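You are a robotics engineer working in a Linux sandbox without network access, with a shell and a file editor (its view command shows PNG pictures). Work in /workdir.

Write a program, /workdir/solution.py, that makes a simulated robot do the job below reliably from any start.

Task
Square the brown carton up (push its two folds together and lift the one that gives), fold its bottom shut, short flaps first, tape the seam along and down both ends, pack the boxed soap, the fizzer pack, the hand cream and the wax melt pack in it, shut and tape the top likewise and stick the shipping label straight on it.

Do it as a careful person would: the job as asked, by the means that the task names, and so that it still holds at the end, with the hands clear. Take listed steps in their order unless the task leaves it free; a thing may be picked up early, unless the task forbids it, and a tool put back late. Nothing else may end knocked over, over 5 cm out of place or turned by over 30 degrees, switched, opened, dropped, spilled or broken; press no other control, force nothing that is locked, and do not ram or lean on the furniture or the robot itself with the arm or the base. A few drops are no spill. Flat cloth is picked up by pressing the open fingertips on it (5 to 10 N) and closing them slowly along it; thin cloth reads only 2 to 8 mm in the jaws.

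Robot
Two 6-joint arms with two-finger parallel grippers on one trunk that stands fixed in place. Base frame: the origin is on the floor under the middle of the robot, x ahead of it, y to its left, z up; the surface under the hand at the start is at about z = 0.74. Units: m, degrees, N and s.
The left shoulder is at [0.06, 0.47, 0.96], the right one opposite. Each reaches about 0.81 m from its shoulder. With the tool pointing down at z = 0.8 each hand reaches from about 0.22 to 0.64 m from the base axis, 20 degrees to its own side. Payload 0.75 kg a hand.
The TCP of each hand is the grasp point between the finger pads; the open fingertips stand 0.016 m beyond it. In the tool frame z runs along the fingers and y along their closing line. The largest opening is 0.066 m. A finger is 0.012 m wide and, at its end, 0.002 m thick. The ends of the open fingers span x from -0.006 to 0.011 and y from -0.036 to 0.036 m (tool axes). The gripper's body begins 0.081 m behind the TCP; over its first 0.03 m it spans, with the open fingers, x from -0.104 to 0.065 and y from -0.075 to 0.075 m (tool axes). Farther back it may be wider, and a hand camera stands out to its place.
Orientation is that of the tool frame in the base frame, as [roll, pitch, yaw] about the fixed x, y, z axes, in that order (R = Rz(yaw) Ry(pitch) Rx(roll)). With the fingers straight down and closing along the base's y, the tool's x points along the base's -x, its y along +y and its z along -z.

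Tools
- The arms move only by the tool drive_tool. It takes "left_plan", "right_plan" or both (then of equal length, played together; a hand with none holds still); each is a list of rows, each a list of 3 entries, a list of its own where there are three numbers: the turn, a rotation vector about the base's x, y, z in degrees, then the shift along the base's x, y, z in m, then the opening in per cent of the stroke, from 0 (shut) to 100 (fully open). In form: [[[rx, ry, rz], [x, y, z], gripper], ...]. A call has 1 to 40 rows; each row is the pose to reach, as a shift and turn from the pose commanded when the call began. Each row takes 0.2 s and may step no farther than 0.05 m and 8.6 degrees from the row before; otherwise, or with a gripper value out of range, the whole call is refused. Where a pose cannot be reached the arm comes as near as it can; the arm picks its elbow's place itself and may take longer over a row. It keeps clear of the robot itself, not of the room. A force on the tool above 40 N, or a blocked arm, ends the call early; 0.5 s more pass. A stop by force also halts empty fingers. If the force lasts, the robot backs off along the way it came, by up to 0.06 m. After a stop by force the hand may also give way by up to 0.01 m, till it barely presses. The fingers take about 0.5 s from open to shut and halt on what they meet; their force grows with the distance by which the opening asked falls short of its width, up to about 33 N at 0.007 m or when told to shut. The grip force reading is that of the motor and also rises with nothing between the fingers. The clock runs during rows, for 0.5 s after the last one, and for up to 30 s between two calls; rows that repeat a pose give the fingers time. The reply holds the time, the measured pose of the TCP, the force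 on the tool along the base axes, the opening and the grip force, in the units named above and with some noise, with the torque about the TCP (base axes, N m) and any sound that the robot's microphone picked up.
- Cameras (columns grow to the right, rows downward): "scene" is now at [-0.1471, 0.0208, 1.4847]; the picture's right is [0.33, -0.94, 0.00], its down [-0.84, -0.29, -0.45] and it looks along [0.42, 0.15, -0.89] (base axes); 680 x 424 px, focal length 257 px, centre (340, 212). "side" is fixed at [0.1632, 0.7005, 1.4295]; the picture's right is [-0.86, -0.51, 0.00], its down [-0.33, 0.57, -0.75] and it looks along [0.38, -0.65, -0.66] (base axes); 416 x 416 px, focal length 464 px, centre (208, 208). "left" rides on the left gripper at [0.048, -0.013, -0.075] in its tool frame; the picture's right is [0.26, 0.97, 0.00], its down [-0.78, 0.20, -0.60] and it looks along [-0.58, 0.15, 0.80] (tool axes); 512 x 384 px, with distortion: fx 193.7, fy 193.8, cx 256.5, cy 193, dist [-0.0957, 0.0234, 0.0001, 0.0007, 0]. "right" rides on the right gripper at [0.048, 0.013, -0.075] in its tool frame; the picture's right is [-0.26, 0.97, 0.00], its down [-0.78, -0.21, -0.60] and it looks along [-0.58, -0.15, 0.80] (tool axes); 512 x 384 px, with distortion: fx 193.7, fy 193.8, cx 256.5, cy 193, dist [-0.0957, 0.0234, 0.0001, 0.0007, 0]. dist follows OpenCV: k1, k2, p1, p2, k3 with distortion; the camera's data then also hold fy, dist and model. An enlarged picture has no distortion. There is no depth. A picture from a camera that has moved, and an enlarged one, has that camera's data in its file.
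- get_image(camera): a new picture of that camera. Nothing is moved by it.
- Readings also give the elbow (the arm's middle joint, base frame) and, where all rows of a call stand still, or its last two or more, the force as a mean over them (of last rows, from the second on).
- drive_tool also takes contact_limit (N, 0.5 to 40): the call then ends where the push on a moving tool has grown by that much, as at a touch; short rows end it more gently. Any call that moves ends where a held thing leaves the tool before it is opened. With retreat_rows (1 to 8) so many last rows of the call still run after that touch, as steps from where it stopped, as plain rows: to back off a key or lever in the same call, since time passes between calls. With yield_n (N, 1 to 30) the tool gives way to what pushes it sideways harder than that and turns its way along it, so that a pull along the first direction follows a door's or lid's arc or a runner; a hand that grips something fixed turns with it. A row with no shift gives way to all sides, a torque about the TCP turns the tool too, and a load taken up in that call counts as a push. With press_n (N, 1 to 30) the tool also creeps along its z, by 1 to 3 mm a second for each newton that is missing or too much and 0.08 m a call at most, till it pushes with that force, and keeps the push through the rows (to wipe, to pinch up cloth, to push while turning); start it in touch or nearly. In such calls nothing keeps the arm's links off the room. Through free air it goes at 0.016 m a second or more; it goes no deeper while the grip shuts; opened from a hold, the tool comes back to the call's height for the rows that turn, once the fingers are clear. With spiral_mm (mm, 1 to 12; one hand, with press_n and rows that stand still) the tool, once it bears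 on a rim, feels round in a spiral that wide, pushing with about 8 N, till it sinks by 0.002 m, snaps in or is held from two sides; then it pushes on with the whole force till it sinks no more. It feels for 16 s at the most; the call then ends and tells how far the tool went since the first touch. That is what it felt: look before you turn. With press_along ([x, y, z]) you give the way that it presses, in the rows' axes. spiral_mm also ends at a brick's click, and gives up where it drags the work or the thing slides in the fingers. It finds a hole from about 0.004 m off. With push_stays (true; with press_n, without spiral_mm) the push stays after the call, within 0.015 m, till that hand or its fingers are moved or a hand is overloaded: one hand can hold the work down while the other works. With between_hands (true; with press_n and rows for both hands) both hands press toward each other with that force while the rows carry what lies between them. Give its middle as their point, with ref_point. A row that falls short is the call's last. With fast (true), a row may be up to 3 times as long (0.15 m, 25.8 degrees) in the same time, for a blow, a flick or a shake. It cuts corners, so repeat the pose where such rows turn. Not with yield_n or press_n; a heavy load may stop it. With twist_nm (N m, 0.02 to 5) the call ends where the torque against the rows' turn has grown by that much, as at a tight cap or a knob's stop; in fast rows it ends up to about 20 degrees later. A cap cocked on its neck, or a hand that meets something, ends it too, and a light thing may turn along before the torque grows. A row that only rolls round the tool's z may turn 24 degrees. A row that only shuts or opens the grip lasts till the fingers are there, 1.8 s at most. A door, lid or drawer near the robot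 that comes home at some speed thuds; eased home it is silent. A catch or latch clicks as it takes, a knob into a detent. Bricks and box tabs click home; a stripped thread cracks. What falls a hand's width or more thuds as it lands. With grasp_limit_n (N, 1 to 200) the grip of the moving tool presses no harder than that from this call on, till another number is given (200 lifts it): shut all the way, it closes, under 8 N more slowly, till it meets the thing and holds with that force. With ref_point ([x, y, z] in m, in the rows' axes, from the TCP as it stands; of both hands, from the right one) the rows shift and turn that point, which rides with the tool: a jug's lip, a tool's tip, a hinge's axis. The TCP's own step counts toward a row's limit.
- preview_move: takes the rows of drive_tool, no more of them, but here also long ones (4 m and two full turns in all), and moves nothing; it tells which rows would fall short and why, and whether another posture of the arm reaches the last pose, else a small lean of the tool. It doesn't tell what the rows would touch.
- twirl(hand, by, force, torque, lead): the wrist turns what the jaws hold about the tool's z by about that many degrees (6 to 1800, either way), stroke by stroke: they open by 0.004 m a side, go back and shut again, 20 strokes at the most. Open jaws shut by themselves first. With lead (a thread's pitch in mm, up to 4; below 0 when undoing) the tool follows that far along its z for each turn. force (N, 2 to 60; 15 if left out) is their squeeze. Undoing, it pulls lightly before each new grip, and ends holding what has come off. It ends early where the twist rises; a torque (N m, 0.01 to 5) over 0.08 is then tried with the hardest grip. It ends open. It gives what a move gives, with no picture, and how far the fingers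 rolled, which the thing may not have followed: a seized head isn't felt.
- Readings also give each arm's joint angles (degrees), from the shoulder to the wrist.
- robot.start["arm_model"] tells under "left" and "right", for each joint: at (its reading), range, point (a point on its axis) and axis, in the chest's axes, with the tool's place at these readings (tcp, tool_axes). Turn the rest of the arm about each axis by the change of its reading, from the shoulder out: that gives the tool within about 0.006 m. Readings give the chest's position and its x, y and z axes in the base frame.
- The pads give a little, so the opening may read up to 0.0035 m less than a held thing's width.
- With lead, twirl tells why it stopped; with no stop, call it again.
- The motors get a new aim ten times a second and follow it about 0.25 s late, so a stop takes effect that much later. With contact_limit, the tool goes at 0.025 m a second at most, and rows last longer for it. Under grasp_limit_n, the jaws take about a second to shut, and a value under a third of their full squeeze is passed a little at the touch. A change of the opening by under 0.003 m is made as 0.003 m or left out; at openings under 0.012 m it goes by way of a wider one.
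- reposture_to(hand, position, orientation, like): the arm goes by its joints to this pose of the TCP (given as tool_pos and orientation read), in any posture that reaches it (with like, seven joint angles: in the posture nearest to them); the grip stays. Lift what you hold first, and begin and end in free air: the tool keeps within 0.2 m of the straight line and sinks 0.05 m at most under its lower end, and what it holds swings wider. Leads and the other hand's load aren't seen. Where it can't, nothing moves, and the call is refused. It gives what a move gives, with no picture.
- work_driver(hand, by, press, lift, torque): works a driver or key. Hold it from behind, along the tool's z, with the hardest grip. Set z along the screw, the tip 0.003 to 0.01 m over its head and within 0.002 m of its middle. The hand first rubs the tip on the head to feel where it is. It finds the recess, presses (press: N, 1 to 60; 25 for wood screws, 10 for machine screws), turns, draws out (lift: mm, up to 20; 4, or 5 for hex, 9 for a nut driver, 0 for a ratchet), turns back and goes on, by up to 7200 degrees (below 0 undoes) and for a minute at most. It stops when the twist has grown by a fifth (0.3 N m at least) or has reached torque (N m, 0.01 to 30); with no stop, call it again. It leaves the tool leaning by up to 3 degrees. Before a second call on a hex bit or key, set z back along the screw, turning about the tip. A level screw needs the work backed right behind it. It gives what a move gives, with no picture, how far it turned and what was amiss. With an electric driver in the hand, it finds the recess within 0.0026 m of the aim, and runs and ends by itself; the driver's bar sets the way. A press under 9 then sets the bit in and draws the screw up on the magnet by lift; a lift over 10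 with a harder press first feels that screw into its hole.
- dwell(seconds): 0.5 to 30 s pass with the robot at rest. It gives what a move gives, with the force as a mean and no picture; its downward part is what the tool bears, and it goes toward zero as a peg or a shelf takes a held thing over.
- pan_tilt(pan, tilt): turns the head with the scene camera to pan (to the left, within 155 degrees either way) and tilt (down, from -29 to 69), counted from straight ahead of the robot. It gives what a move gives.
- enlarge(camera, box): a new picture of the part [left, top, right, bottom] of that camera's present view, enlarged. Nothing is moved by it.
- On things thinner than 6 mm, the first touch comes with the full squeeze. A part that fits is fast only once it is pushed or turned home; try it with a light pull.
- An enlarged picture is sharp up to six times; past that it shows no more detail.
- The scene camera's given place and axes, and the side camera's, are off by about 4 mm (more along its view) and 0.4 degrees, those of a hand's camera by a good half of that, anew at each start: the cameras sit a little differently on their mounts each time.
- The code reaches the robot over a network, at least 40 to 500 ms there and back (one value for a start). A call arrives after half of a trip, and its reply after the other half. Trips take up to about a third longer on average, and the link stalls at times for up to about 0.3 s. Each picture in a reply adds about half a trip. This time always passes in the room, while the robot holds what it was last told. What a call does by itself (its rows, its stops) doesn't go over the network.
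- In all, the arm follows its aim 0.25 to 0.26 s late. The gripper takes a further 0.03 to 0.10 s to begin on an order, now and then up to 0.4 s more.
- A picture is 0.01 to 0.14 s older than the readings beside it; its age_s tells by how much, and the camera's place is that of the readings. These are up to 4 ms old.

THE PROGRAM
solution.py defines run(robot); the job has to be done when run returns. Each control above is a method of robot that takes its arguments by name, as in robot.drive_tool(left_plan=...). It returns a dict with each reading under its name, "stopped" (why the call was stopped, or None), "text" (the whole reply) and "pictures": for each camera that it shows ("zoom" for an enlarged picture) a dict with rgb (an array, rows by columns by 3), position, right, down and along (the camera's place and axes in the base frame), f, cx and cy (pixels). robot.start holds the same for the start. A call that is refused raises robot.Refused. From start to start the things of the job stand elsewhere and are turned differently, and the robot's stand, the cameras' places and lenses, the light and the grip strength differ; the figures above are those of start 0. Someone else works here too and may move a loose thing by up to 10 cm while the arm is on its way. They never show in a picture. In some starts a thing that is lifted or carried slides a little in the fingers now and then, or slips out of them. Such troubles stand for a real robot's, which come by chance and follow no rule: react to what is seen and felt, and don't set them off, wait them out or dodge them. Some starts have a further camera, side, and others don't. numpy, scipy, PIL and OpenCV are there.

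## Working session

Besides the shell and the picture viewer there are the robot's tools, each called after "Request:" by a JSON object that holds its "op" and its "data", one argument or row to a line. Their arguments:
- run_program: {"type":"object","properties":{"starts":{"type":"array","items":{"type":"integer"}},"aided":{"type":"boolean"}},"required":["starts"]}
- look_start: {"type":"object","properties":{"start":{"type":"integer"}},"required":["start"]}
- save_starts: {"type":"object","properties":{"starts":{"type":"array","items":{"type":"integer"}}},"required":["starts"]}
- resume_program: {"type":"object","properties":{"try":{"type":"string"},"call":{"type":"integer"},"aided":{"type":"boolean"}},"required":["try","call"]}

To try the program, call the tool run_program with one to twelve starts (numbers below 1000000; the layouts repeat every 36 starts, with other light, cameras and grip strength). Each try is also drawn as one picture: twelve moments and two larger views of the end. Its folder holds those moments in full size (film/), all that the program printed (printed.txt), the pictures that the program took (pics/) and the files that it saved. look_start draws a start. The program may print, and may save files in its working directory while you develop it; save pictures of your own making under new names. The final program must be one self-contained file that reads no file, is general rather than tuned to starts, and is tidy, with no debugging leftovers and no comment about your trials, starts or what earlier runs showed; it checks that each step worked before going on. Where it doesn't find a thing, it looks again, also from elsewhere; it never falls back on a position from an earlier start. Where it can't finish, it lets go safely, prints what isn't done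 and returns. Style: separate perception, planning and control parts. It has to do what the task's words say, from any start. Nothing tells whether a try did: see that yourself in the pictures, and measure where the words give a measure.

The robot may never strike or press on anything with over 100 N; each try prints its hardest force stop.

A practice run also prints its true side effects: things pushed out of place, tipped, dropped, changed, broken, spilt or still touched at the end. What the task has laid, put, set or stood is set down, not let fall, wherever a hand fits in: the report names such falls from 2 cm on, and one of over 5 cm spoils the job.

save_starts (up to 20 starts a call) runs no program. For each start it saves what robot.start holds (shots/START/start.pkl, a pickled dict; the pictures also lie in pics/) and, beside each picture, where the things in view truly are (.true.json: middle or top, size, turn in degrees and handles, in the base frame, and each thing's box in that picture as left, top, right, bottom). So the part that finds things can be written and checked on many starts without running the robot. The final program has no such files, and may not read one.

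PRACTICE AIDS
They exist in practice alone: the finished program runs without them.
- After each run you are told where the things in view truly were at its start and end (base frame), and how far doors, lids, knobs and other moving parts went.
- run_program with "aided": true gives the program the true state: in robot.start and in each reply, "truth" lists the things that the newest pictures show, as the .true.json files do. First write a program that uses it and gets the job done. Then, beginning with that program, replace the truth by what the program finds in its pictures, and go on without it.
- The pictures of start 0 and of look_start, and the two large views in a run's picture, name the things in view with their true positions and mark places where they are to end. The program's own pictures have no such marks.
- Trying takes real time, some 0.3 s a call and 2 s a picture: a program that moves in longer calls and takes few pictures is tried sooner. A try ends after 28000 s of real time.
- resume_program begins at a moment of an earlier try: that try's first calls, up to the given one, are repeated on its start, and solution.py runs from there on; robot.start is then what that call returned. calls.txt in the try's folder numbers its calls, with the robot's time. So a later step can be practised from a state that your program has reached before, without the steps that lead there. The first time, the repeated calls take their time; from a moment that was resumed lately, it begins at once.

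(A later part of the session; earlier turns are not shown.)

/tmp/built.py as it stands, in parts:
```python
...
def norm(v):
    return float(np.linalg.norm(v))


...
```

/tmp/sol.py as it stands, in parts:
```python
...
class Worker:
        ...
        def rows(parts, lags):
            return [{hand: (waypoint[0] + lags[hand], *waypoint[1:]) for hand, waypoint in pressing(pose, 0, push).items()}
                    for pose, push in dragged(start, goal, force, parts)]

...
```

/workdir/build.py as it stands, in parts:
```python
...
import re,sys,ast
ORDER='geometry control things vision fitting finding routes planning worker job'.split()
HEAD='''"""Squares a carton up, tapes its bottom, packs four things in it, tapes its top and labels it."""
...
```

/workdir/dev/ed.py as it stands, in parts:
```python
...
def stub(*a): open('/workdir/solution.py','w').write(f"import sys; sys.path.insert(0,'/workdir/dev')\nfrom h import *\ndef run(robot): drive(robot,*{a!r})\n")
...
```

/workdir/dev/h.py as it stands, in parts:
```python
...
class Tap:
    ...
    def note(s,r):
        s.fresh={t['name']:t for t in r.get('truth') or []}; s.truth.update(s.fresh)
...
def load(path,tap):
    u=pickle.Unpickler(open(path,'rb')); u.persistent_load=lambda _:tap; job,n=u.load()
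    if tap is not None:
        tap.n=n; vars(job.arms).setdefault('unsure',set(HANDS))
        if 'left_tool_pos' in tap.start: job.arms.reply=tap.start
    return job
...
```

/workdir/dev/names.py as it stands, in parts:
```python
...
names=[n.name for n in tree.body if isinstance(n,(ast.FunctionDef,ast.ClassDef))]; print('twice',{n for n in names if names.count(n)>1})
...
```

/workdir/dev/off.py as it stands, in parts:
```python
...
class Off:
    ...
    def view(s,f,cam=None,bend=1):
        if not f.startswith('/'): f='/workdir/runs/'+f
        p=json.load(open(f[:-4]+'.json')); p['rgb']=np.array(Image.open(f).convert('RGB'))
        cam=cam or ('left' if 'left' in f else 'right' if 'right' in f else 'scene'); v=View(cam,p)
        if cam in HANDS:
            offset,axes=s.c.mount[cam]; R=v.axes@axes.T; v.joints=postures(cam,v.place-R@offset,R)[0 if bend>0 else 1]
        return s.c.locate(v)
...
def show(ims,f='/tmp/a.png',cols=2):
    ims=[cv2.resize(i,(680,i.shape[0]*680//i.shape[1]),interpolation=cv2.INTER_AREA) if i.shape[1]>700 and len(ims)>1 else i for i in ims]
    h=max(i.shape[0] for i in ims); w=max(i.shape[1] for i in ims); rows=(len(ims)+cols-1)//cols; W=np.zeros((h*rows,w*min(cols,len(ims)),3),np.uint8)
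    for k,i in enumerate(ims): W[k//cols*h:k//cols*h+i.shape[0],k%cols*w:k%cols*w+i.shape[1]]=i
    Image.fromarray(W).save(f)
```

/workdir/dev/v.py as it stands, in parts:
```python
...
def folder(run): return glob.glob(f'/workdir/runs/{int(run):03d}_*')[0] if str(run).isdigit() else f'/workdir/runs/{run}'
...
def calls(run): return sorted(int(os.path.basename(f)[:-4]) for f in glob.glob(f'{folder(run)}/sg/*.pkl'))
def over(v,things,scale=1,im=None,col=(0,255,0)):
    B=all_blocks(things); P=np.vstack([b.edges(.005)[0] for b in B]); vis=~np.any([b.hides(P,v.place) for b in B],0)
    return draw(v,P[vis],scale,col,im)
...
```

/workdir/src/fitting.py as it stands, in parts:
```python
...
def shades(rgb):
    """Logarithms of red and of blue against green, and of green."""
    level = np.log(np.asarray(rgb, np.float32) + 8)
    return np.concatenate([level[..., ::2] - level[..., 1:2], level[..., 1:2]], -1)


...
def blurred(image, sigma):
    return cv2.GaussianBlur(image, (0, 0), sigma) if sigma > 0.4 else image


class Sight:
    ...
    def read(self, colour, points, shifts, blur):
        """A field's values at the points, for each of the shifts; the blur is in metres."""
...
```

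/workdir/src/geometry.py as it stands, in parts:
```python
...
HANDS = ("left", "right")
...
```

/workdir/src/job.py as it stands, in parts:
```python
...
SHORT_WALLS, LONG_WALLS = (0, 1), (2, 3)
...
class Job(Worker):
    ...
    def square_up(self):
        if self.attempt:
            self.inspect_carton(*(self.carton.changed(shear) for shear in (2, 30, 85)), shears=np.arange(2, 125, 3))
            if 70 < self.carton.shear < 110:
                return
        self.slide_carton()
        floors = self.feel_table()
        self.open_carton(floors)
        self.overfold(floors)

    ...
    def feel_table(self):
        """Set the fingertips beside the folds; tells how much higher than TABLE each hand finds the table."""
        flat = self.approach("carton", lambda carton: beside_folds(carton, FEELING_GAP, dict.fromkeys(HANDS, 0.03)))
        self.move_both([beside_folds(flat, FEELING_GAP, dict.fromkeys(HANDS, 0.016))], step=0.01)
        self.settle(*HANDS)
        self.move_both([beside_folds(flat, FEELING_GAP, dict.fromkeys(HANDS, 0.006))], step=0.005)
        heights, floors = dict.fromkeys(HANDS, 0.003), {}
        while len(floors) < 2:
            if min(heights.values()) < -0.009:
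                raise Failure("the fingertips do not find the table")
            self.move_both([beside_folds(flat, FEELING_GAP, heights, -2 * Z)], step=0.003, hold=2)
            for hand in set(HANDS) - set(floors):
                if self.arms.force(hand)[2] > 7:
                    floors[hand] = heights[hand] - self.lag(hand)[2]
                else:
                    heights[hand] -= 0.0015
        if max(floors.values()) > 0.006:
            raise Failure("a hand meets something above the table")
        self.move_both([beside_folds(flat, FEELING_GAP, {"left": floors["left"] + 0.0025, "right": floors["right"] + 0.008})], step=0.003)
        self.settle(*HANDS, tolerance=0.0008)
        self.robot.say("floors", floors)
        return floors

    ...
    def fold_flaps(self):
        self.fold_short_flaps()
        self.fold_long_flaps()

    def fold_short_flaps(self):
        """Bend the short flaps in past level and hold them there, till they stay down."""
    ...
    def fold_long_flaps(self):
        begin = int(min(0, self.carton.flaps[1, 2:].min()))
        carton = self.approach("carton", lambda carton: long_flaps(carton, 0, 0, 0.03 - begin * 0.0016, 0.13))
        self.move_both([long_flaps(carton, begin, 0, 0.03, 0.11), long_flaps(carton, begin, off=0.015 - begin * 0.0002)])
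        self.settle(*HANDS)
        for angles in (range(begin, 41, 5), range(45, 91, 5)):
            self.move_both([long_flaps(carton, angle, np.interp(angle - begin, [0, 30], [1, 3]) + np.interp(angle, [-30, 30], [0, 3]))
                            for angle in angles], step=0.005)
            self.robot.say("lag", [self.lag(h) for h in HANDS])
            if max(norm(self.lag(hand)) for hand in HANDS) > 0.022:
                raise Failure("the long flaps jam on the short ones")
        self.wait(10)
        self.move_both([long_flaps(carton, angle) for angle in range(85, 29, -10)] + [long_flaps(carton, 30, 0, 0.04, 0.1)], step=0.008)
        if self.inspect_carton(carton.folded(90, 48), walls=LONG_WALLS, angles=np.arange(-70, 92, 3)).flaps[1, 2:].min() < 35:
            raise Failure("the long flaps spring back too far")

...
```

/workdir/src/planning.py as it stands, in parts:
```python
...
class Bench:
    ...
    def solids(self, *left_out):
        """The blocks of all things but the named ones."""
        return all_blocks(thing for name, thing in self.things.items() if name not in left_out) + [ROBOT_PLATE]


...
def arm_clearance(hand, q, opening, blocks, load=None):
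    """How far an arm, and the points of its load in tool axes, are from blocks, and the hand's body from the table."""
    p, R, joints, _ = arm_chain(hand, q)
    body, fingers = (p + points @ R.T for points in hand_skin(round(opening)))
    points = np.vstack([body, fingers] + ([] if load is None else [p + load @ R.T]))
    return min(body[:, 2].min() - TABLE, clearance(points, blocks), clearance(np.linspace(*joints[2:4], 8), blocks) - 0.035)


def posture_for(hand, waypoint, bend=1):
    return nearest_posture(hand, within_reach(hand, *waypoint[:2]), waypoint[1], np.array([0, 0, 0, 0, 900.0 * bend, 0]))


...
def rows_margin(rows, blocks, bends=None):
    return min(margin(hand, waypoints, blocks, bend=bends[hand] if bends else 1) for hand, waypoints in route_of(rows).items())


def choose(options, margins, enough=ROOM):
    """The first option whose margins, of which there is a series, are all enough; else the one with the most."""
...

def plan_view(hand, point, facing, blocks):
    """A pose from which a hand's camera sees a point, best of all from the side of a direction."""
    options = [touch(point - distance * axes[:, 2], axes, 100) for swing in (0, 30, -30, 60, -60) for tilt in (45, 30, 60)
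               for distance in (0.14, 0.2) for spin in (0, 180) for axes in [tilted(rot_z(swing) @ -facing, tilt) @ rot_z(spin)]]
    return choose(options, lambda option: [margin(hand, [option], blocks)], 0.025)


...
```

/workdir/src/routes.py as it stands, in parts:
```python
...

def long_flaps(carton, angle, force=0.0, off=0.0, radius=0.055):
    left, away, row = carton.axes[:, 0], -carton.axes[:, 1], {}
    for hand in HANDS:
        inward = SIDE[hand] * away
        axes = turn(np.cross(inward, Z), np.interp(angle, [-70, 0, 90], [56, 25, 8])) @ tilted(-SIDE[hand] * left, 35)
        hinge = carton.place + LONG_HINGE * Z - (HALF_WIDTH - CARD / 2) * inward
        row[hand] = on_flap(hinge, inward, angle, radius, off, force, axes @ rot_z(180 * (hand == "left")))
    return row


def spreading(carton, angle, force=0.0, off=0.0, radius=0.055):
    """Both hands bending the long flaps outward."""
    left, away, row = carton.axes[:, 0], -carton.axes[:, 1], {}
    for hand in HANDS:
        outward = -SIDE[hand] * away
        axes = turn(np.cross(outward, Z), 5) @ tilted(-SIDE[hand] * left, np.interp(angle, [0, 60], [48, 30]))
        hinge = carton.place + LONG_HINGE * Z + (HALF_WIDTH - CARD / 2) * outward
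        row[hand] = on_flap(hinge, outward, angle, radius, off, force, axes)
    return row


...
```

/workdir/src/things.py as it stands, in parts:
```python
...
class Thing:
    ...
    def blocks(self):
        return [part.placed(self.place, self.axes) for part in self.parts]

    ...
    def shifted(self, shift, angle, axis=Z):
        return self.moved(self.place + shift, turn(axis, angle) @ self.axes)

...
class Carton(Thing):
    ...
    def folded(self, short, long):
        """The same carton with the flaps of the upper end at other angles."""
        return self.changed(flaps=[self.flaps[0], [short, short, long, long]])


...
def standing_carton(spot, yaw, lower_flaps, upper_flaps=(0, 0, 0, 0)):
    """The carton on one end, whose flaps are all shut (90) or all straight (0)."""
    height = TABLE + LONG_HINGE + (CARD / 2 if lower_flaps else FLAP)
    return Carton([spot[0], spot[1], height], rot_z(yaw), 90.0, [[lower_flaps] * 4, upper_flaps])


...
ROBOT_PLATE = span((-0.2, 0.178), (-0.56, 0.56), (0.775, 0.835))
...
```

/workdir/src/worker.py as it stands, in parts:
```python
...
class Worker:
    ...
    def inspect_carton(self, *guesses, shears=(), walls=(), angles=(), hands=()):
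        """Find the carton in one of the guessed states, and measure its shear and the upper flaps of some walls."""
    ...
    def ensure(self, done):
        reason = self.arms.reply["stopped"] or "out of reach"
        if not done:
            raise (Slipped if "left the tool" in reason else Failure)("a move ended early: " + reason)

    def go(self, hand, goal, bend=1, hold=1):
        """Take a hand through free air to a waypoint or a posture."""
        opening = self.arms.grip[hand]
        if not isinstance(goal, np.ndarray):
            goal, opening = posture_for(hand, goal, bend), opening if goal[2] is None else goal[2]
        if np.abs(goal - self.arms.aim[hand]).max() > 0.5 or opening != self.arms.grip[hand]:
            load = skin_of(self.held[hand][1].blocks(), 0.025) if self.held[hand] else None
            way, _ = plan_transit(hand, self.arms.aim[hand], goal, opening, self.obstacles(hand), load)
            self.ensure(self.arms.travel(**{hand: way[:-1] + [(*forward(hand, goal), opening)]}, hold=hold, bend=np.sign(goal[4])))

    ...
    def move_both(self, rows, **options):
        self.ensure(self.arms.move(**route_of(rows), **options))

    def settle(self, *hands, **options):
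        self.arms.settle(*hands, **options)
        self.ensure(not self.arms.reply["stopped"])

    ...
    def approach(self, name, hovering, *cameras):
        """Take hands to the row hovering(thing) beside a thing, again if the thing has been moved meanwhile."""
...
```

```bash
cd /workdir && dev/p <<'E'
sub('routes','''def long_flaps(carton, angle, force=0.0, off=0.0, radius=0.055):
''','''def long_flaps(carton, angle, force=0.0, off=0.0, radius=0.055):
    """Each hand on a long flap, at the middle of the carton that is given."""
''')
sub('routes','''def spreading(carton''','''def round_long_flaps(carton, angle):
    """The way from above to behind the long flaps, which stand at an angle."""
    return [long_flaps(carton, 0, 0, 0.03 - angle * 0.0016, 0.13), long_flaps(carton, angle, 0, 0.03 + angle * 0.0003, 0.097),
            long_flaps(carton, angle, off=0.015 - angle * 0.0002)]


def spreading(carton''')
sub('planning','''def plan_view(hand''','''def plan_long_fold(carton, angle, blocks):
    """How far along from their middle the long flaps, which stand at an angle, are pushed."""
    def margins(along):
        yield rows_margin(round_long_flaps(carton.shifted(along * carton.axes[:, 0], 0), angle), blocks)

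    return choose((0, 0.015, 0.03, 0.045), margins, 0.022)[0]


def plan_view(hand''')
betw('job','''        begin = int(min(0, self.carton.flaps[1, 2:].min()))
''','''        self.settle(*HANDS)
        for angles in (range(begin''','''        begin = int(min(0, self.carton.flaps[1, 2:].min()))
        shift = plan_long_fold(self.carton, begin, self.bench.solids("carton")) * self.carton.axes[:, 0]
        carton = self.approach("carton", lambda carton: round_long_flaps(carton.shifted(shift, 0), begin)[0]).shifted(shift, 0)
        self.move_both(round_long_flaps(carton, begin)[1:])
''')
sub('job','if self.inspect_carton(carton.folded(90, 48), walls=LONG_WALLS','if self.inspect_carton(self.carton.folded(90, 48), walls=LONG_WALLS')
sub('job','''        self.fold_short_flaps()
        self.fold_long_flaps()
''','''        if self.attempt:
            for walls, angles in ((LONG_WALLS, np.arange(-90, 92, 3)), (SHORT_WALLS, np.arange(0, 130, 3))):
                self.inspect_carton(self.carton, walls=walls, angles=angles)
        if self.carton.flaps[1, :2].min() < 80:
            self.fold_short_flaps()
        self.fold_long_flaps()
''')
betw('worker','''        reason = self.arms.reply["stopped"] or "out of reach"
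''','''    def go(self''','''        if not done:
            reply = self.arms.reply
            reason = reply["stopped"] or "; ".join(line for line in reply["text"].split("\\n") if "out of reach" in line)
            raise (Slipped if "left the tool" in reason else Failure)("a move ended early: " + reason)

''')
E
dev/p <<'E'
for spot,yaw in (((0.372,0.039),50),((0.335,0.04),45),((0.335,-0.06),40),((0.35,0.12),45)):
  o=[]
  for begin in (0,-58,-66,-74):
    cc=standing_carton(spot,yaw,90,(86,86,begin,begin)); a=plan_long_fold(cc,begin,[ROBOT_PLATE]); rows=round_long_flaps(cc.shifted(a*cc.axes[:,0],0),begin)
    mid={h:((rows[1][h][0]+rows[2][h][0])/2,*rows[1][h][1:]) for h in HANDS}
    o.append((begin,a,round(rows_margin(rows,[ROBOT_PLATE])*1000),[round(min(arm_clearance(h,posture_for(h,r[h]),0,cc.blocks()) for h in HANDS)*1000) for r in (rows[1],mid,rows[2])]))
  print(spot,o)
E
grep -n "def fold_long_flaps" -A20 src/job.py
```

```text
(0.372, 0.039) [(0, 0, 55, [31, 17, 7]), (-58, 0, 28, [18, 9, 7]), (-66, 0, 23, [17, 8, 5]), (-74, 0.03, 22, [16, 7, 3])]
(0.335, 0.04) [(0, 0, 36, [31, 17, 7]), (-58, 0.03, 29, [18, 9, 7]), (-66, 0.03, 24, [17, 8, 5]), (-74, 0.045, 18, [16, 7, 3])]
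(0.335, -0.06) [(0, 0, 33, [31, 17, 7]), (-58, 0, 27, [18, 9, 7]), (-66, 0, 24, [17, 8, 5]), (-74, 0.03, 29, [16, 7, 3])]
(0.35, 0.12) [(0, 0, 44, [31, 17, 7]), (-58, 0, 23, [18, 9, 7]), (-66, 0.015, 26, [17, 8, 5]), (-74, 0.03, 22, [16, 7, 3])]
245:    def fold_long_flaps(self):
246-        begin = int(min(0, self.carton.flaps[1, 2:].min()))
247-        shift = plan_long_fold(self.carton, begin, self.bench.solids("carton")) * self.carton.axes[:, 0]
248-        carton = self.approach("carton", lambda carton: round_long_flaps(carton.shifted(shift, 0), begin)[0]).shifted(shift, 0)
249-        self.move_both(round_long_flaps(carton, begin)[1:])
250-        self.settle(*HANDS)
251-        for angles in (range(begin, 41, 5), range(45, 91, 5)):
252-            self.move_both([long_flaps(carton, angle, np.interp(angle - begin, [0, 30], [1, 3]) + np.interp(angle, [-30, 30], [0, 3]))
253-                            for angle in angles], step=0.005)
254-            self.robot.say("lag", [self.lag(h) for h in HANDS])
255-            if max(norm(self.lag(hand)) for hand in HANDS) > 0.022:
256-                raise Failure("the long flaps jam on the short ones")
257-        self.wait(10)
258-        self.move_both([long_flaps(carton, angle) for angle in range(85, 29, -10)] + [long_flaps(carton, 30, 0, 0.04, 0.1)], step=0.008)
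259-        if self.inspect_carton(self.carton.folded(90, 48), walls=LONG_WALLS, angles=np.arange(-70, 92, 3)).flaps[1, 2:].min() < 35:
260-            raise Failure("the long flaps spring back too far")
261-
262-    def spread_flaps(self):
263-        """Bend the long top flaps outward, out of the way of the packing hand."""
264-        carton = self.approach("carton", lambda carton: spreading(carton, 0, 0, 0.012, 0.12))
265-        self.move_both([spreading(carton, 0, off=0.012)])
```

```bash
cd /workdir && dev/p <<'E'
sub('routes','''    """Each hand on a long flap, at the middle of the carton that is given."""
''','')
sub('job','if self.carton.flaps[1, :2].min() < 80:','if self.carton.flaps[1, :2].min() < 84 and self.carton.flaps[1, 2:].max() < 15:')
note('095: built solution ran (unaided start 8) - failed at top long flaps (plate); fixed by plan_long_fold. fit_held_label added (yaw within .5 deg). dev/names.py checks names in solution.py')
stub(None,0,99)
E
cat solution.py
```

```text
import sys; sys.path.insert(0,'/workdir/dev')
from h import *
def run(robot): drive(robot,*(None, 0, 99))
```

Request:
{"op": "run_program", "data": {
  "starts": [0,3,4,5,6,8],
  "aided": true
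}}

```text
start 0: the simulator could not run this start; take another

start 3: the simulator could not run this start; take another

start 4: the simulator could not run this start; take another

start 5: the simulator could not run this start; take another

start 6: the simulator could not run this start; take another

start 8: the simulator could not run this start; take another
```

```bash
cd /workdir && ls -t runs | head -8 && cat solution.py && df -h /workdir /tmp | tail -2 && du -sh /workdir/runs /workdir && python -c "
import sys; sys.path.insert(0,'dev')
import h, job; print('imports ok')"
```

```text
096_start6
096_start5
096_start8
096_start0
096_start3
096_start4
095_start8
094_start8
import sys; sys.path.insert(0,'/workdir/dev')
from h import *
def run(robot): drive(robot,*(None, 0, 99))
/dev/vda        252G  4.5G   77G   6% /
/dev/vda        252G  4.5G   77G   6% /
3.0G	/workdir/runs
88M	/workdir
imports ok
```

```bash
cd /workdir && ls -la runs/096_start0 runs/096_start8; ls -ld runs; tail -3 runs/096_start0/dev.log 2>/dev/null | cut -c1-200; free -m; ps aux --sort=-%mem | head -5 | cut -c1-160
```

```text
runs/096_start0:
total 1792
drwxr-xr-x   5 agent agent   4096 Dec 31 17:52 .
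drwxr-xr-x 132 agent agent   4096 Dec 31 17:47 ..
drwxr-xr-x   2 agent agent  12288 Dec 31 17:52 .link
-rw-r--r--   1 agent agent   4365 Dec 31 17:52 dev.log
drwxr-xr-x   2 agent agent   4096 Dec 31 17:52 pics
-rw-r--r--   1 agent agent     59 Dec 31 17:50 printed.txt
-rw-r--r--   1 agent agent 879403 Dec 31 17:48 s1.pkl
-rw-r--r--   1 agent agent 880742 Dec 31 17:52 s2.pkl
drwxr-xr-x   2 agent agent   4096 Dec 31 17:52 sg
-rw-r--r--   1 agent agent    106 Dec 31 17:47 solution.py
-rw-r--r--   1 agent agent  16764 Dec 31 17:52 trace.log

runs/096_start8:
total 2644
drwxr-xr-x   5 agent agent   4096 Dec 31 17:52 .
drwxr-xr-x 132 agent agent   4096 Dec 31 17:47 ..
drwxr-xr-x   2 agent agent  12288 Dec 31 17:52 .link
-rw-r--r--   1 agent agent   3780 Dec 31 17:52 dev.log
drwxr-xr-x   2 agent agent   4096 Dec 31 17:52 pics
-rw-r--r--   1 agent agent      0 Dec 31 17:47 printed.txt
-rw-r--r--   1 agent agent 879404 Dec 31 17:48 s1.pkl
-rw-r--r--   1 agent agent 880744 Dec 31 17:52 s2.pkl
-rw-r--r--   1 agent agent 887398 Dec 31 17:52 s3.pkl
drwxr-xr-x   2 agent agent   4096 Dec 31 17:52 sg
-rw-r--r--   1 agent agent    106 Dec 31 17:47 solution.py
-rw-r--r--   1 agent agent  12487 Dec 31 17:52 trace.log
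drwxr-xr-x 132 agent agent 4096 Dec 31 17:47 runs
[158]   fit [0.24 0.24] (0.360,0.093,0.818 y75.3) sh85 fl[0, 0, 0, 0]
[158]  track carton 1 (0.360,0.093,0.818 y75.3) sh85 fl[0, 0, 0, 0] | true [0.365, 0.09, 0.742] y-105.0 t0 lew=89 riw=89
[164] pinch 0.0027
               total        used        free      shared  buff/cache   available
Mem:            3984         398        3508          13         313        3586
Swap:              0           0           0
USER       PID %CPU %MEM    VSZ   RSS TTY      STAT START   TIME COMMAND
root         1  0.2  0.3  67236 14924 ?        S<Ll Dec30   3:58 /process_api --firecracker-init --addr 0.0.0.0:2024 --max-ws-buffer-size 32768 --block-local-co
agent      450  0.0  0.1   6384  5376 ?        Ss   Dec30   0:02 bash /dev/fd/3
agent    17475  0.0  0.1   7112  4180 ?        R    18:00   0:00 ps aux --sort=-%mem
```

```bash
cd /workdir && for d in runs/096_*; do echo "$d: $(cat $d/printed.txt | cut -c1-200)"; done; dmesg 2>/dev/null | tail -3; cat dev/s dev/l; dev/l 096_start0 | cut -c1-200 | sed -n 8,40p
```

```text
runs/096_start0: Trying to square the carton up: the carton has not opened.
runs/096_start3: Trying to square the carton up: the carton has not opened.
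runs/096_start4: Trying to square the carton up: a move ended early: stopped in row 8 (left hand): the force on the tool passed its limit at 40 N (the readings are from after the stop); the commanded pose is now the m
runs/096_start5: 
runs/096_start6: 
runs/096_start8: 
#!/bin/bash
# s RUN : troubles and low margins of all starts of a run
for d in /workdir/runs/$1*; do echo "## $(basename $d) $(grep -c . $d/calls.txt) calls"; grep -E -A${A:-0} "TROUBLE|FAILED|stopped|Failure|Slipped|Spoilt|rror|Refused|plan .* -[0-9]|track [a-z ]+ ([2-9][0-9]|[0-9]{3}) |hold [a-z ]+ ([2-9][0-9]|[0-9]{3})|thud" $d/dev.log | grep -v -E "TROUBLE|raise" | sed -E 's/ +/ /g' | cut -c1-${W:-130}; done
#!/bin/bash
# l RUN [from [to]] : compact dev.log
d=$(ls -d /workdir/runs/$1* | head -1)
awk -v a=${2:-0} -v b=${3:-9999} '{n=substr($1,2)+0} /^\[/ && n>=a && n<=b' $d/dev.log | grep -v -E '  fit|heard: (rip, )*rip.\]$|SAVED|transit' | sed -E 's/np.float64//g; s/ +/ /g; s/array//g' | cut -c1-${W:-150}
[52] seek wax melt pack (0.549,0.245,0.761 y86.5) | true [0.559 0.244 0.761] y-94.0 t0
[54] == 1 square the carton up
[54] plan square the carton up 2 (0.330,0.043,0.746 y83.0) sh2 fl[0, 0, 0, 0]
[58] track carton 1 (0.350,0.010,0.746 y85.7) sh2 fl[0, 0, 0, 0] | true [0.364, 0.083, 0.742] y-95.0 t0 lew=2
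[66] track carton 5 (0.334,0.039,0.746 y82.9) sh2 fl[0, 0, 0, 0] | true [0.351, 0.113, 0.742] y-97.0 t0 lew=2
[71] track carton 2 (0.336,0.039,0.746 y83.1) sh2 fl[0, 0, 0, 0] | true [0.351, 0.113, 0.742] y-97.0 t0 lew=2
[85] floors {'right': (0.0027737798991631646), 'left': (0.00039302603576885347)}
[88] short 0.0011376722001703579
[96] seek carton (0.334,0.023,0.746 y84.4) sh2 fl[0, 0, 0, 0] | true [0.35, 0.096, 0.742] y-96.0 t0 lew=2
[96] TROUBLE Traceback (most recent call last):
[103] seek carton (0.336,0.022,0.746 y84.4) sh2 fl[0, 0, 0, 0] | true [0.35, 0.096, 0.742] y-96.0 t0
[103] plan square the carton up 3 (0.345,0.050,0.746 y76.0) sh2 fl[0, 0, 0, 0]
[108] track carton 0 (0.336,0.022,0.746 y84.4) sh2 fl[0, 0, 0, 0] | true [0.35, 0.096, 0.742] y-96.0 t0 lew=2
[116] track carton 5 (0.346,0.046,0.746 y76.5) sh2 fl[0, 0, 0, 0] | true [0.372, 0.118, 0.742] y-104.0 t0 lew=2
[119] track carton 1 (0.347,0.046,0.746 y76.7) sh2 fl[0, 0, 0, 0] | true [0.372, 0.118, 0.742] y-104.0 t0 lew=2
[132] floors {'left': (0.0005323025623746301), 'right': (-0.001100950850767056)}
[135] short 0.00020468493911118737
[143] seek carton (0.361,0.105,0.817 y75.2) sh80 fl[0, 0, 0, 0] | true [0.369, 0.112, 0.743] y-105.0 t1 lew=82 riw=82
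[153] seek carton (0.359,0.094,0.818 y75.3) sh85 fl[0, 0, 0, 0] | true [0.365, 0.09, 0.742] y-105.0 t0 lew=89 riw=89
[153] == 2 stand it bottom up
[155] track boxed soap 10 (0.481,0.364,0.763 y-94.8) | true [0.491 0.363 0.763] y-95.0 t0
[156] track fizzer pack 16 (0.474,0.264,0.767 y83.7) | true [0.483 0.263 0.767] y-97.0 t0
[156] plan stand the carton up 13 (0.335,0.030,0.866 y45.0) sh90 fl[0, 0, 0, 0]
[158] track carton 1 (0.360,0.093,0.818 y75.3) sh85 fl[0, 0, 0, 0] | true [0.365, 0.09, 0.742] y-105.0 t0 lew=89 riw=89
[164] pinch 0.0027
```

```bash
cd /workdir && for s in 3 4; do echo "## $s"; W=190 dev/l 096_start$s 54 | head -24; done; cat dev/t dev/q
```

```text
## 3
[54] == 1 square the carton up
[54] plan square the carton up 13 (0.330,-0.017,0.746 y90.0) sh2 fl[0, 0, 0, 0]
[57] track carton 2 (0.354,-0.060,0.746 y90.0) sh2 fl[0, 0, 0, 0] | true [0.353, 0.015, 0.742] y-90.0 t0 lew=2
[65] track carton 4 (0.333,-0.019,0.746 y90.6) sh2 fl[0, 0, 0, 0] | true [0.332, 0.056, 0.742] y-89.0 t0 lew=2
[68] track carton 4 (0.336,-0.019,0.746 y90.6) sh2 fl[0, 0, 0, 0] | true [0.332, 0.056, 0.742] y-89.0 t0 lew=2
[80] floors {'left': (0.002584069793881648), 'right': (-0.00017182836120066547)}
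[83] short 0.0012326607385153556
[91] seek carton (0.339,0.088,0.746 y88.9) sh2 fl[0, 0, 0, 0] | true [0.332, 0.05, 0.743] y-91.0 t1 lew=83 riw=83
[91] TROUBLE Traceback (most recent call last):
[98] seek carton (0.264,0.036,0.783 y90.0) sh32 fl[0, 0, 0, 0] | true [0.331, 0.092, 0.742] y-90.0 t0
[98] plan square the carton up 28 (0.330,0.035,0.746 y90.0) sh2 fl[0, 0, 0, 0]
[103] track carton 38 (0.287,0.056,0.783 y86.3) sh32 fl[0, 0, 0, 0] | true [0.314, 0.144, 0.742] y-93.0 t0 babf=-1 lew=15
[106] track carton 14 (0.287,0.069,0.783 y86.9) sh32 fl[0, 0, 0, 0] | true [0.314, 0.144, 0.742] y-93.0 t0 babf=-1 lew=15
[109] track carton 0 (0.287,0.069,0.783 y86.9) sh32 fl[0, 0, 0, 0] | true [0.314, 0.144, 0.742] y-93.0 t0 babf=-1 lew=15
[117] track carton 48 (0.283,0.038,0.746 y89.5) sh2 fl[0, 0, 0, 0] | true [0.356, 0.113, 0.742] y-91.0 t0 babf=-1 lew=4
[120] track carton 0 (0.283,0.038,0.746 y89.5) sh2 fl[0, 0, 0, 0] | true [0.356, 0.113, 0.742] y-91.0 t0 babf=-1 lew=4
## 4
[54] == 1 square the carton up
[54] plan square the carton up 13 (0.330,0.050,0.746 y97.0) sh2 fl[0, 0, 0, 0]
[57] track carton 0 (0.344,0.032,0.746 y102.2) sh2 fl[0, 0, 0, 0] | true [0.329, 0.101, 0.742] y-79.0 t0 lew=2 riw=2
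[65] track carton 6 (0.334,0.047,0.746 y97.4) sh2 fl[0, 0, 0, 0] | true [0.326, 0.117, 0.742] y-83.0 t0 lew=2 riw=2
[69] track carton 0 (0.334,0.046,0.746 y97.4) sh2 fl[0, 0, 0, 0] | true [0.326, 0.117, 0.742] y-83.0 t0 lew=2 riw=2
[82] floors {'left': (0.0010295311264882354), 'right': (-0.0012470704986507473)}
[85] short -0.000974688929790025
[93] seek carton (0.325,0.095,0.818 y95.7) sh92 fl[0, 0, 0, 0] | true [0.324, 0.113, 0.744] y-85.0 t1 lew=83 riw=83
[94] drive_tool ['stopped in row 8 (left hand): the force on the tool passed its limit at 40 N (the readings are from after the stop); the commanded pose is now the measured one']
[94] TROUBLE Traceback (most recent call last):
[102] seek carton (0.335,0.057,0.781 y91.0) sh30 fl[0, 0, 0, 0] | true [0.331, 0.117, 0.745] y-90.0 t2
[102] plan square the carton up 12 (0.330,0.065,0.746 y97.0) sh2 fl[0, 0, 0, 0]
[111] seek carton (0.317,0.069,0.781 y85.6) sh30 fl[0, 0, 0, 0] | true [0.335, 0.126, 0.746] y-94.0 t2
[111] track carton 32 (0.317,0.069,0.781 y85.6) sh30 fl[0, 0, 0, 0] | true [0.335, 0.126, 0.746] y-94.0 t2
[120] seek carton (0.315,0.069,0.781 y85.2) sh30 fl[0, 0, 0, 0] | true [0.335, 0.127, 0.746] y-94.0 t2
[120] track carton 2 (0.315,0.069,0.781 y85.2) sh30 fl[0, 0, 0, 0] | true [0.335, 0.127, 0.746] y-94.0 t2
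[129] track carton 10 (0.336,0.073,0.746 y97.1) sh2 fl[0, 0, 0, 0] | true [0.324, 0.142, 0.742] y-84.0 t0 batf=-1 frtf=1 letf=-1 lew=4 riw=4
[134] track carton 1 (0.335,0.073,0.746 y97.1) sh2 fl[0, 0, 0, 0] | true [0.324, 0.142, 0.742] y-84.0 t0 batf=-1 frtf=1 letf=-1 lew=4 ribf=1 riw=4
[142] track carton 4 (0.333,0.065,0.746 y96.6) sh2 fl[0, 0, 0, 0] | true [0.322, 0.134, 0.742] y-84.0 t0 batf=-1 letf=-1 lew=4 ribf=1 riw=4
[147] track carton 3 (0.332,0.064,0.746 y97.2) sh2 fl[0, 0, 0, 0] | true [0.322, 0.134, 0.742] y-84.0 t0 batf=-1 letf=-1 lew=4 ribf=1 riw=4
[161] floors {'left': (0.0006596938952792009), 'right': (-0.0011570439013388585)}
[164] short -0.0006971028725699666
#!/bin/bash
d=$(ls -d /workdir/runs/$1* | head -1)
awk -v a=${2:-0} -v b=${3:-9999} '{n=substr($1,2)+0} n>=a && n<=b' $d/trace.log | cut -c1-${W:-200}
#!/bin/bash
dev/t $1 $2 $3 | sed -E 's/\[0\.[0-9]+, .* t[0-9]+//; s/ w[0-9]+//g; s/push//g' | cut -c1-${W:-190}
```

```bash
cd /workdir && grep -E "^\[(91|98)\]" runs/096_start3/dev.log | cut -c1-200; grep -E "^\[(93|102)\]" runs/096_start4/dev.log | cut -c1-160; dev/q 096_start4 85 96; dev/p <<'E'
ims=[]
for run,n in (('096_start3',91),('096_start3',98),('096_start4',93),('096_start4',102)):
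    C=calls(run); s=sg(run,n); t=sg(run,[c for c in C if c>n][0]); print(fmt(t.things['carton']))
    ims.append(cv2.resize(over(s.view,[t.things['carton']]),None,fx=.8,fy=.8,interpolation=cv2.INTER_AREA))
show(ims)
E
```

```text
[91]   fit [0.2  0.2  0.19] (0.339,0.088,0.746 y88.9) sh2 fl[0, 0, 0, 0]
[91]  seek carton (0.339,0.088,0.746 y88.9) sh2 fl[0, 0, 0, 0] | true [0.332, 0.05, 0.743] y-91.0 t1 lew=83 riw=83
[91] TROUBLE Traceback (most recent call last):
[98]   fit [0.18 0.18 0.18] (0.264,0.036,0.783 y90.0) sh32 fl[0, 0, 0, 0]
[98]  seek carton (0.264,0.036,0.783 y90.0) sh32 fl[0, 0, 0, 0] | true [0.331, 0.092, 0.742] y-90.0 t0
[98]   plan square the carton up 28 (0.330,0.035,0.746 y90.0) sh2 fl[0, 0, 0, 0]
[93]   fit [0.26 0.25 0.24] (0.325,0.095,0.818 y95.7) sh92 fl[0, 0, 0, 0]
[93]  seek carton (0.325,0.095,0.818 y95.7) sh92 fl[0, 0, 0, 0] | true [0.324, 0.113, 0.744] y-85.0 t1 lew=83 riw=83
[102]   fit [0.3  0.13 0.12] (0.335,0.057,0.781 y91.0) sh30 fl[0, 0, 0, 0]
[102]  seek carton (0.335,0.057,0.781 y91.0) sh30 fl[0, 0, 0, 0] | true [0.331, 0.117, 0.745] y-90.0 t2
[102]   plan square the carton up 12 (0.330,0.065,0.746 y97.0) sh2 fl[0, 0, 0, 0]
[85] R p[354.3,-104.9,771.3] lag[1.1,-3.2,-2.0] [0,2,0] F[-3,-4,2] |  lew=2 riw=2
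[86] L p[308.6,240.4,753.4] lag[1.3,-0.4,0.6] [2,-12,-3] F[0,10,-3] R p[354.1,-104.7,771.3] lag[1.3,-3.4,-2.0] [-2,12,0] F[-2,-13,1] |  lew=2 riw=2
[87] L p[308.8,240.2,753.7] lag[1.1,-0.2,0.4] [2,-12,-3] F[-1,11,-2] R p[351.7,-104.2,791.8] lag[3.4,-1.8,1.3] [-2,12,-1] F[1,-11,-3] |  lew=2 riw=2
[88] L p[308.5,240.1,753.8] lag[1.4,-0.1,0.3] [2,-18,-3] F[-2,17,-2] R p[350.0,-102.8,793.5] lag[5.1,-3.2,-0.4] [-2,18,-1] F[4,-16,-2] |  lew=11 riw=11
[89] L p[310.8,239.2,754.5] lag[-1.0,0.8,-0.5] [2,-18,-3] F[0,16,-2] R p[349.4,-96.2,821.1] lag[4.8,-3.1,-1.7] [-2,18,-3] F[2,-17,2] |  lew=22 riw=22
[90] L p[309.4,239.1,754.1] lag[0.5,0.9,-0.0] [2,-14,-3] F[0,12,-2] R p[349.2,-84.3,845.9] lag[3.7,-4.7,-2.0] [-2,14,-3] F[1,-11,1] |  lew=32 riw=32
[91] L p[308.8,237.2,754.9] lag[1.0,2.8,-0.9] [1,-10,-3] F[1,7,-2] R p[344.2,-61.0,878.9] lag[5.7,-5.4,-2.7] [-1,10,-3] F[2,-6,2] |  lew=49 riw=49
[92] L p[309.2,237.0,755.8] lag[0.7,3.0,-1.7] [1,-7,-3] F[0,6,-1] R p[333.9,12.4,917.6] lag[5.9,-2.1,2.9] [-1,7,-4] F[-1,-8,2] |  lew=83 riw=83
[94] L p[312.2,237.2,753.4] lag[0.0,0.0,0.0] [0,0,0] F[0,1,3] |  lew=82 riw=82
[95] L p[312.7,233.3,756.8] lag[-0.5,4.0,-3.4] [0,0,0] F[0,0,7] |  lew=87 riw=87
[96] R p[353.6,-0.6,917.6] lag[-14.1,11.0,0.7] [0,0,0] F[3,5,-1] |  lew=81 riw=81
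(0.339,0.088,0.746 y88.9) sh2 fl[0, 0, 0, 0]
(0.264,0.036,0.783 y90.0) sh32 fl[0, 0, 0, 0]
(0.325,0.095,0.818 y95.7) sh92 fl[0, 0, 0, 0]
(0.335,0.057,0.781 y91.0) sh30 fl[0, 0, 0, 0]
```

View /tmp/a.png

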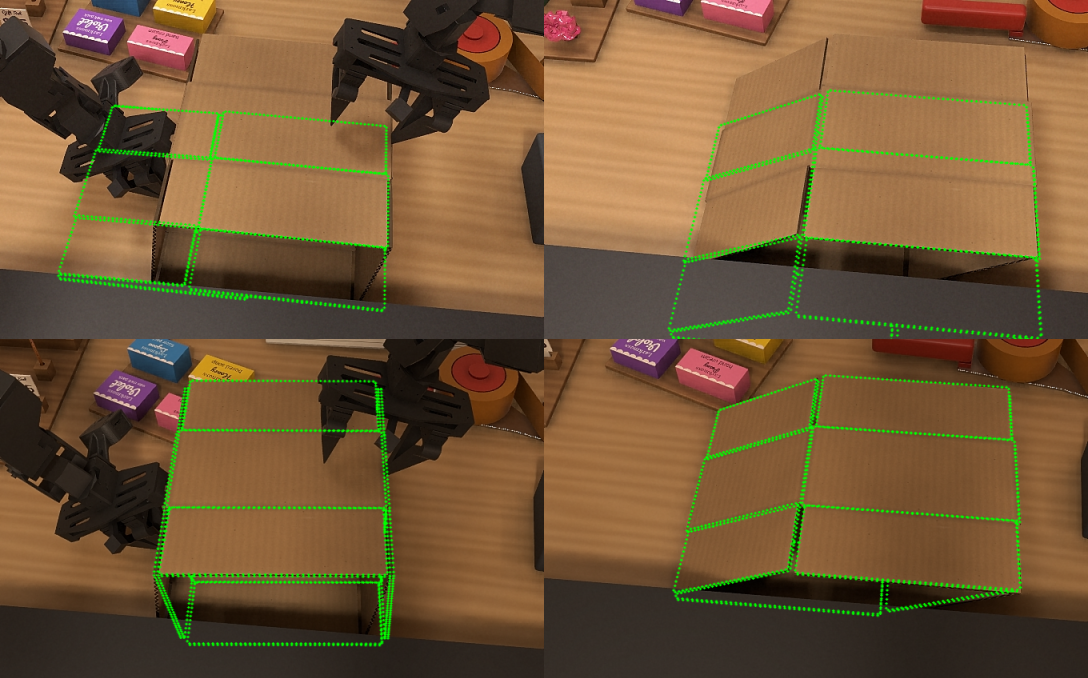

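```bash
cd /workdir && dev/p <<'E'
ims=[]
for run,n in (('096_start3',91),('096_start3',98),('096_start4',93),('096_start0',143),('096_start5',None),('096_start6',None)):
    if n is None:
        import re; n=int(re.findall(r'\[(\d+)\]  seek carton',open(folder(run)+'/dev.log').read())[1])
    s=sg(run,n); sh=shades(blurred(s.view.rgb.astype(np.float32),2))-pickle.load(open(f'{folder(run)}/sg/{n}.pkl','rb'))[1]
    im=np.clip(128+np.dstack([sh[...,0]*1200,sh[...,1]*1200,sh[...,2]*0]),0,255).astype(np.uint8)
    ims+=[cv2.resize(s.view.rgb,(340,212),interpolation=cv2.INTER_AREA),cv2.resize(im,(340,212),interpolation=cv2.INTER_AREA)]
show(ims,cols=4)
E
```

```text
(no output)
```

View /tmp/a.png

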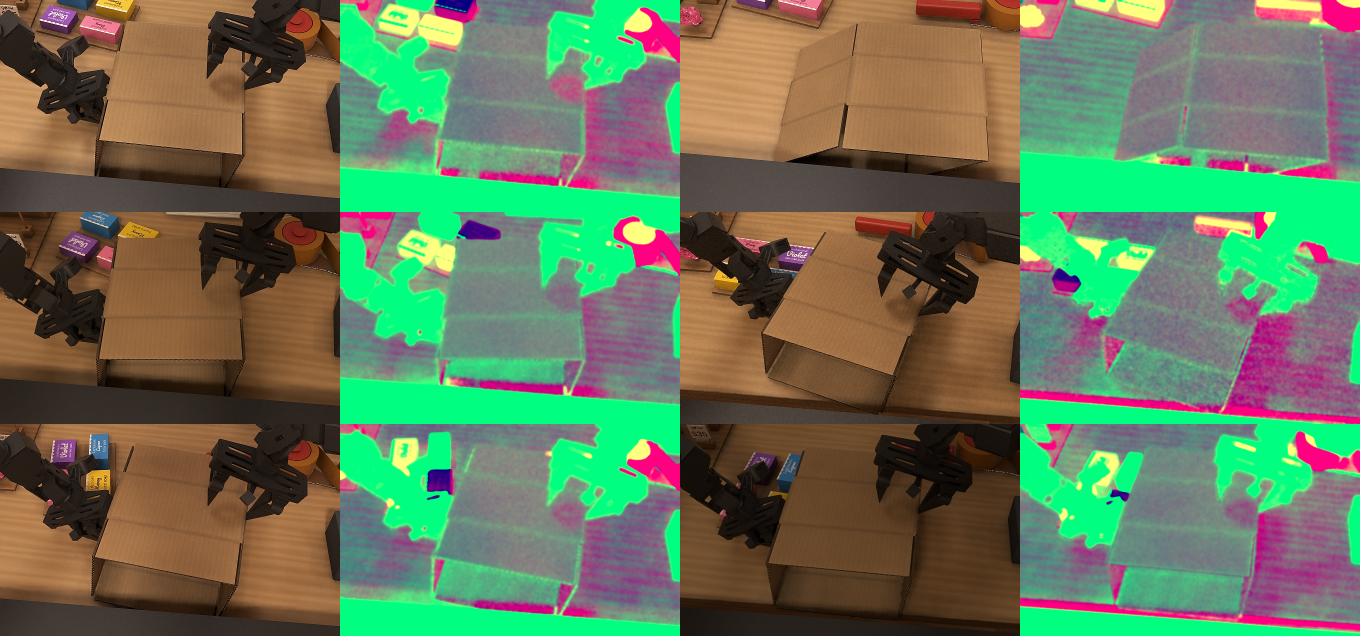

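```bash
cd /workdir && dev/p <<'E'
import re
ims=[]
for run,n in (('096_start3',91),('096_start3',98),('096_start4',93),('096_start0',143),('096_start5',None),('096_start6',None),('096_start8',None),('091_start19',-1),('091_start7',-2),('082_start1',-3),('086_start2',-4),('092_start9',-5)):
    L=re.findall(r'\[(\d+)\]  seek carton',open(folder(run)+'/dev.log').read())
    if n is None: n=int(L[1])
    elif n<0: n=int(L[-n*2-1])
    if n not in calls(run): n=max(c for c in calls(run) if c<=n)
    s=sg(run,n)
    if s.view.camera!='scene': s=sg(run,n-2)
    g=np.log(s.view.rgb.astype(np.float32).sum(2)+30); px=s.view.focal[0]/norm(s.view.place-[.35,.05,.8])/1000
    a=cv2.GaussianBlur(g,(0,0),sigmaX=5*px,sigmaY=1.5*px); d=np.abs(cv2.Sobel(a,-1,0,2,ksize=3)/4)*px**2
    d=blurred(np.minimum(d,.002),4*px)
    ims+=[cv2.resize(s.view.rgb,(227,141),interpolation=cv2.INTER_AREA),cv2.cvtColor(cv2.resize(np.clip(d*255/.001,0,255).astype(np.uint8),(227,141),interpolation=cv2.INTER_AREA),cv2.COLOR_GRAY2RGB)]
show(ims,cols=6)
E
```

```text
(no output)
```

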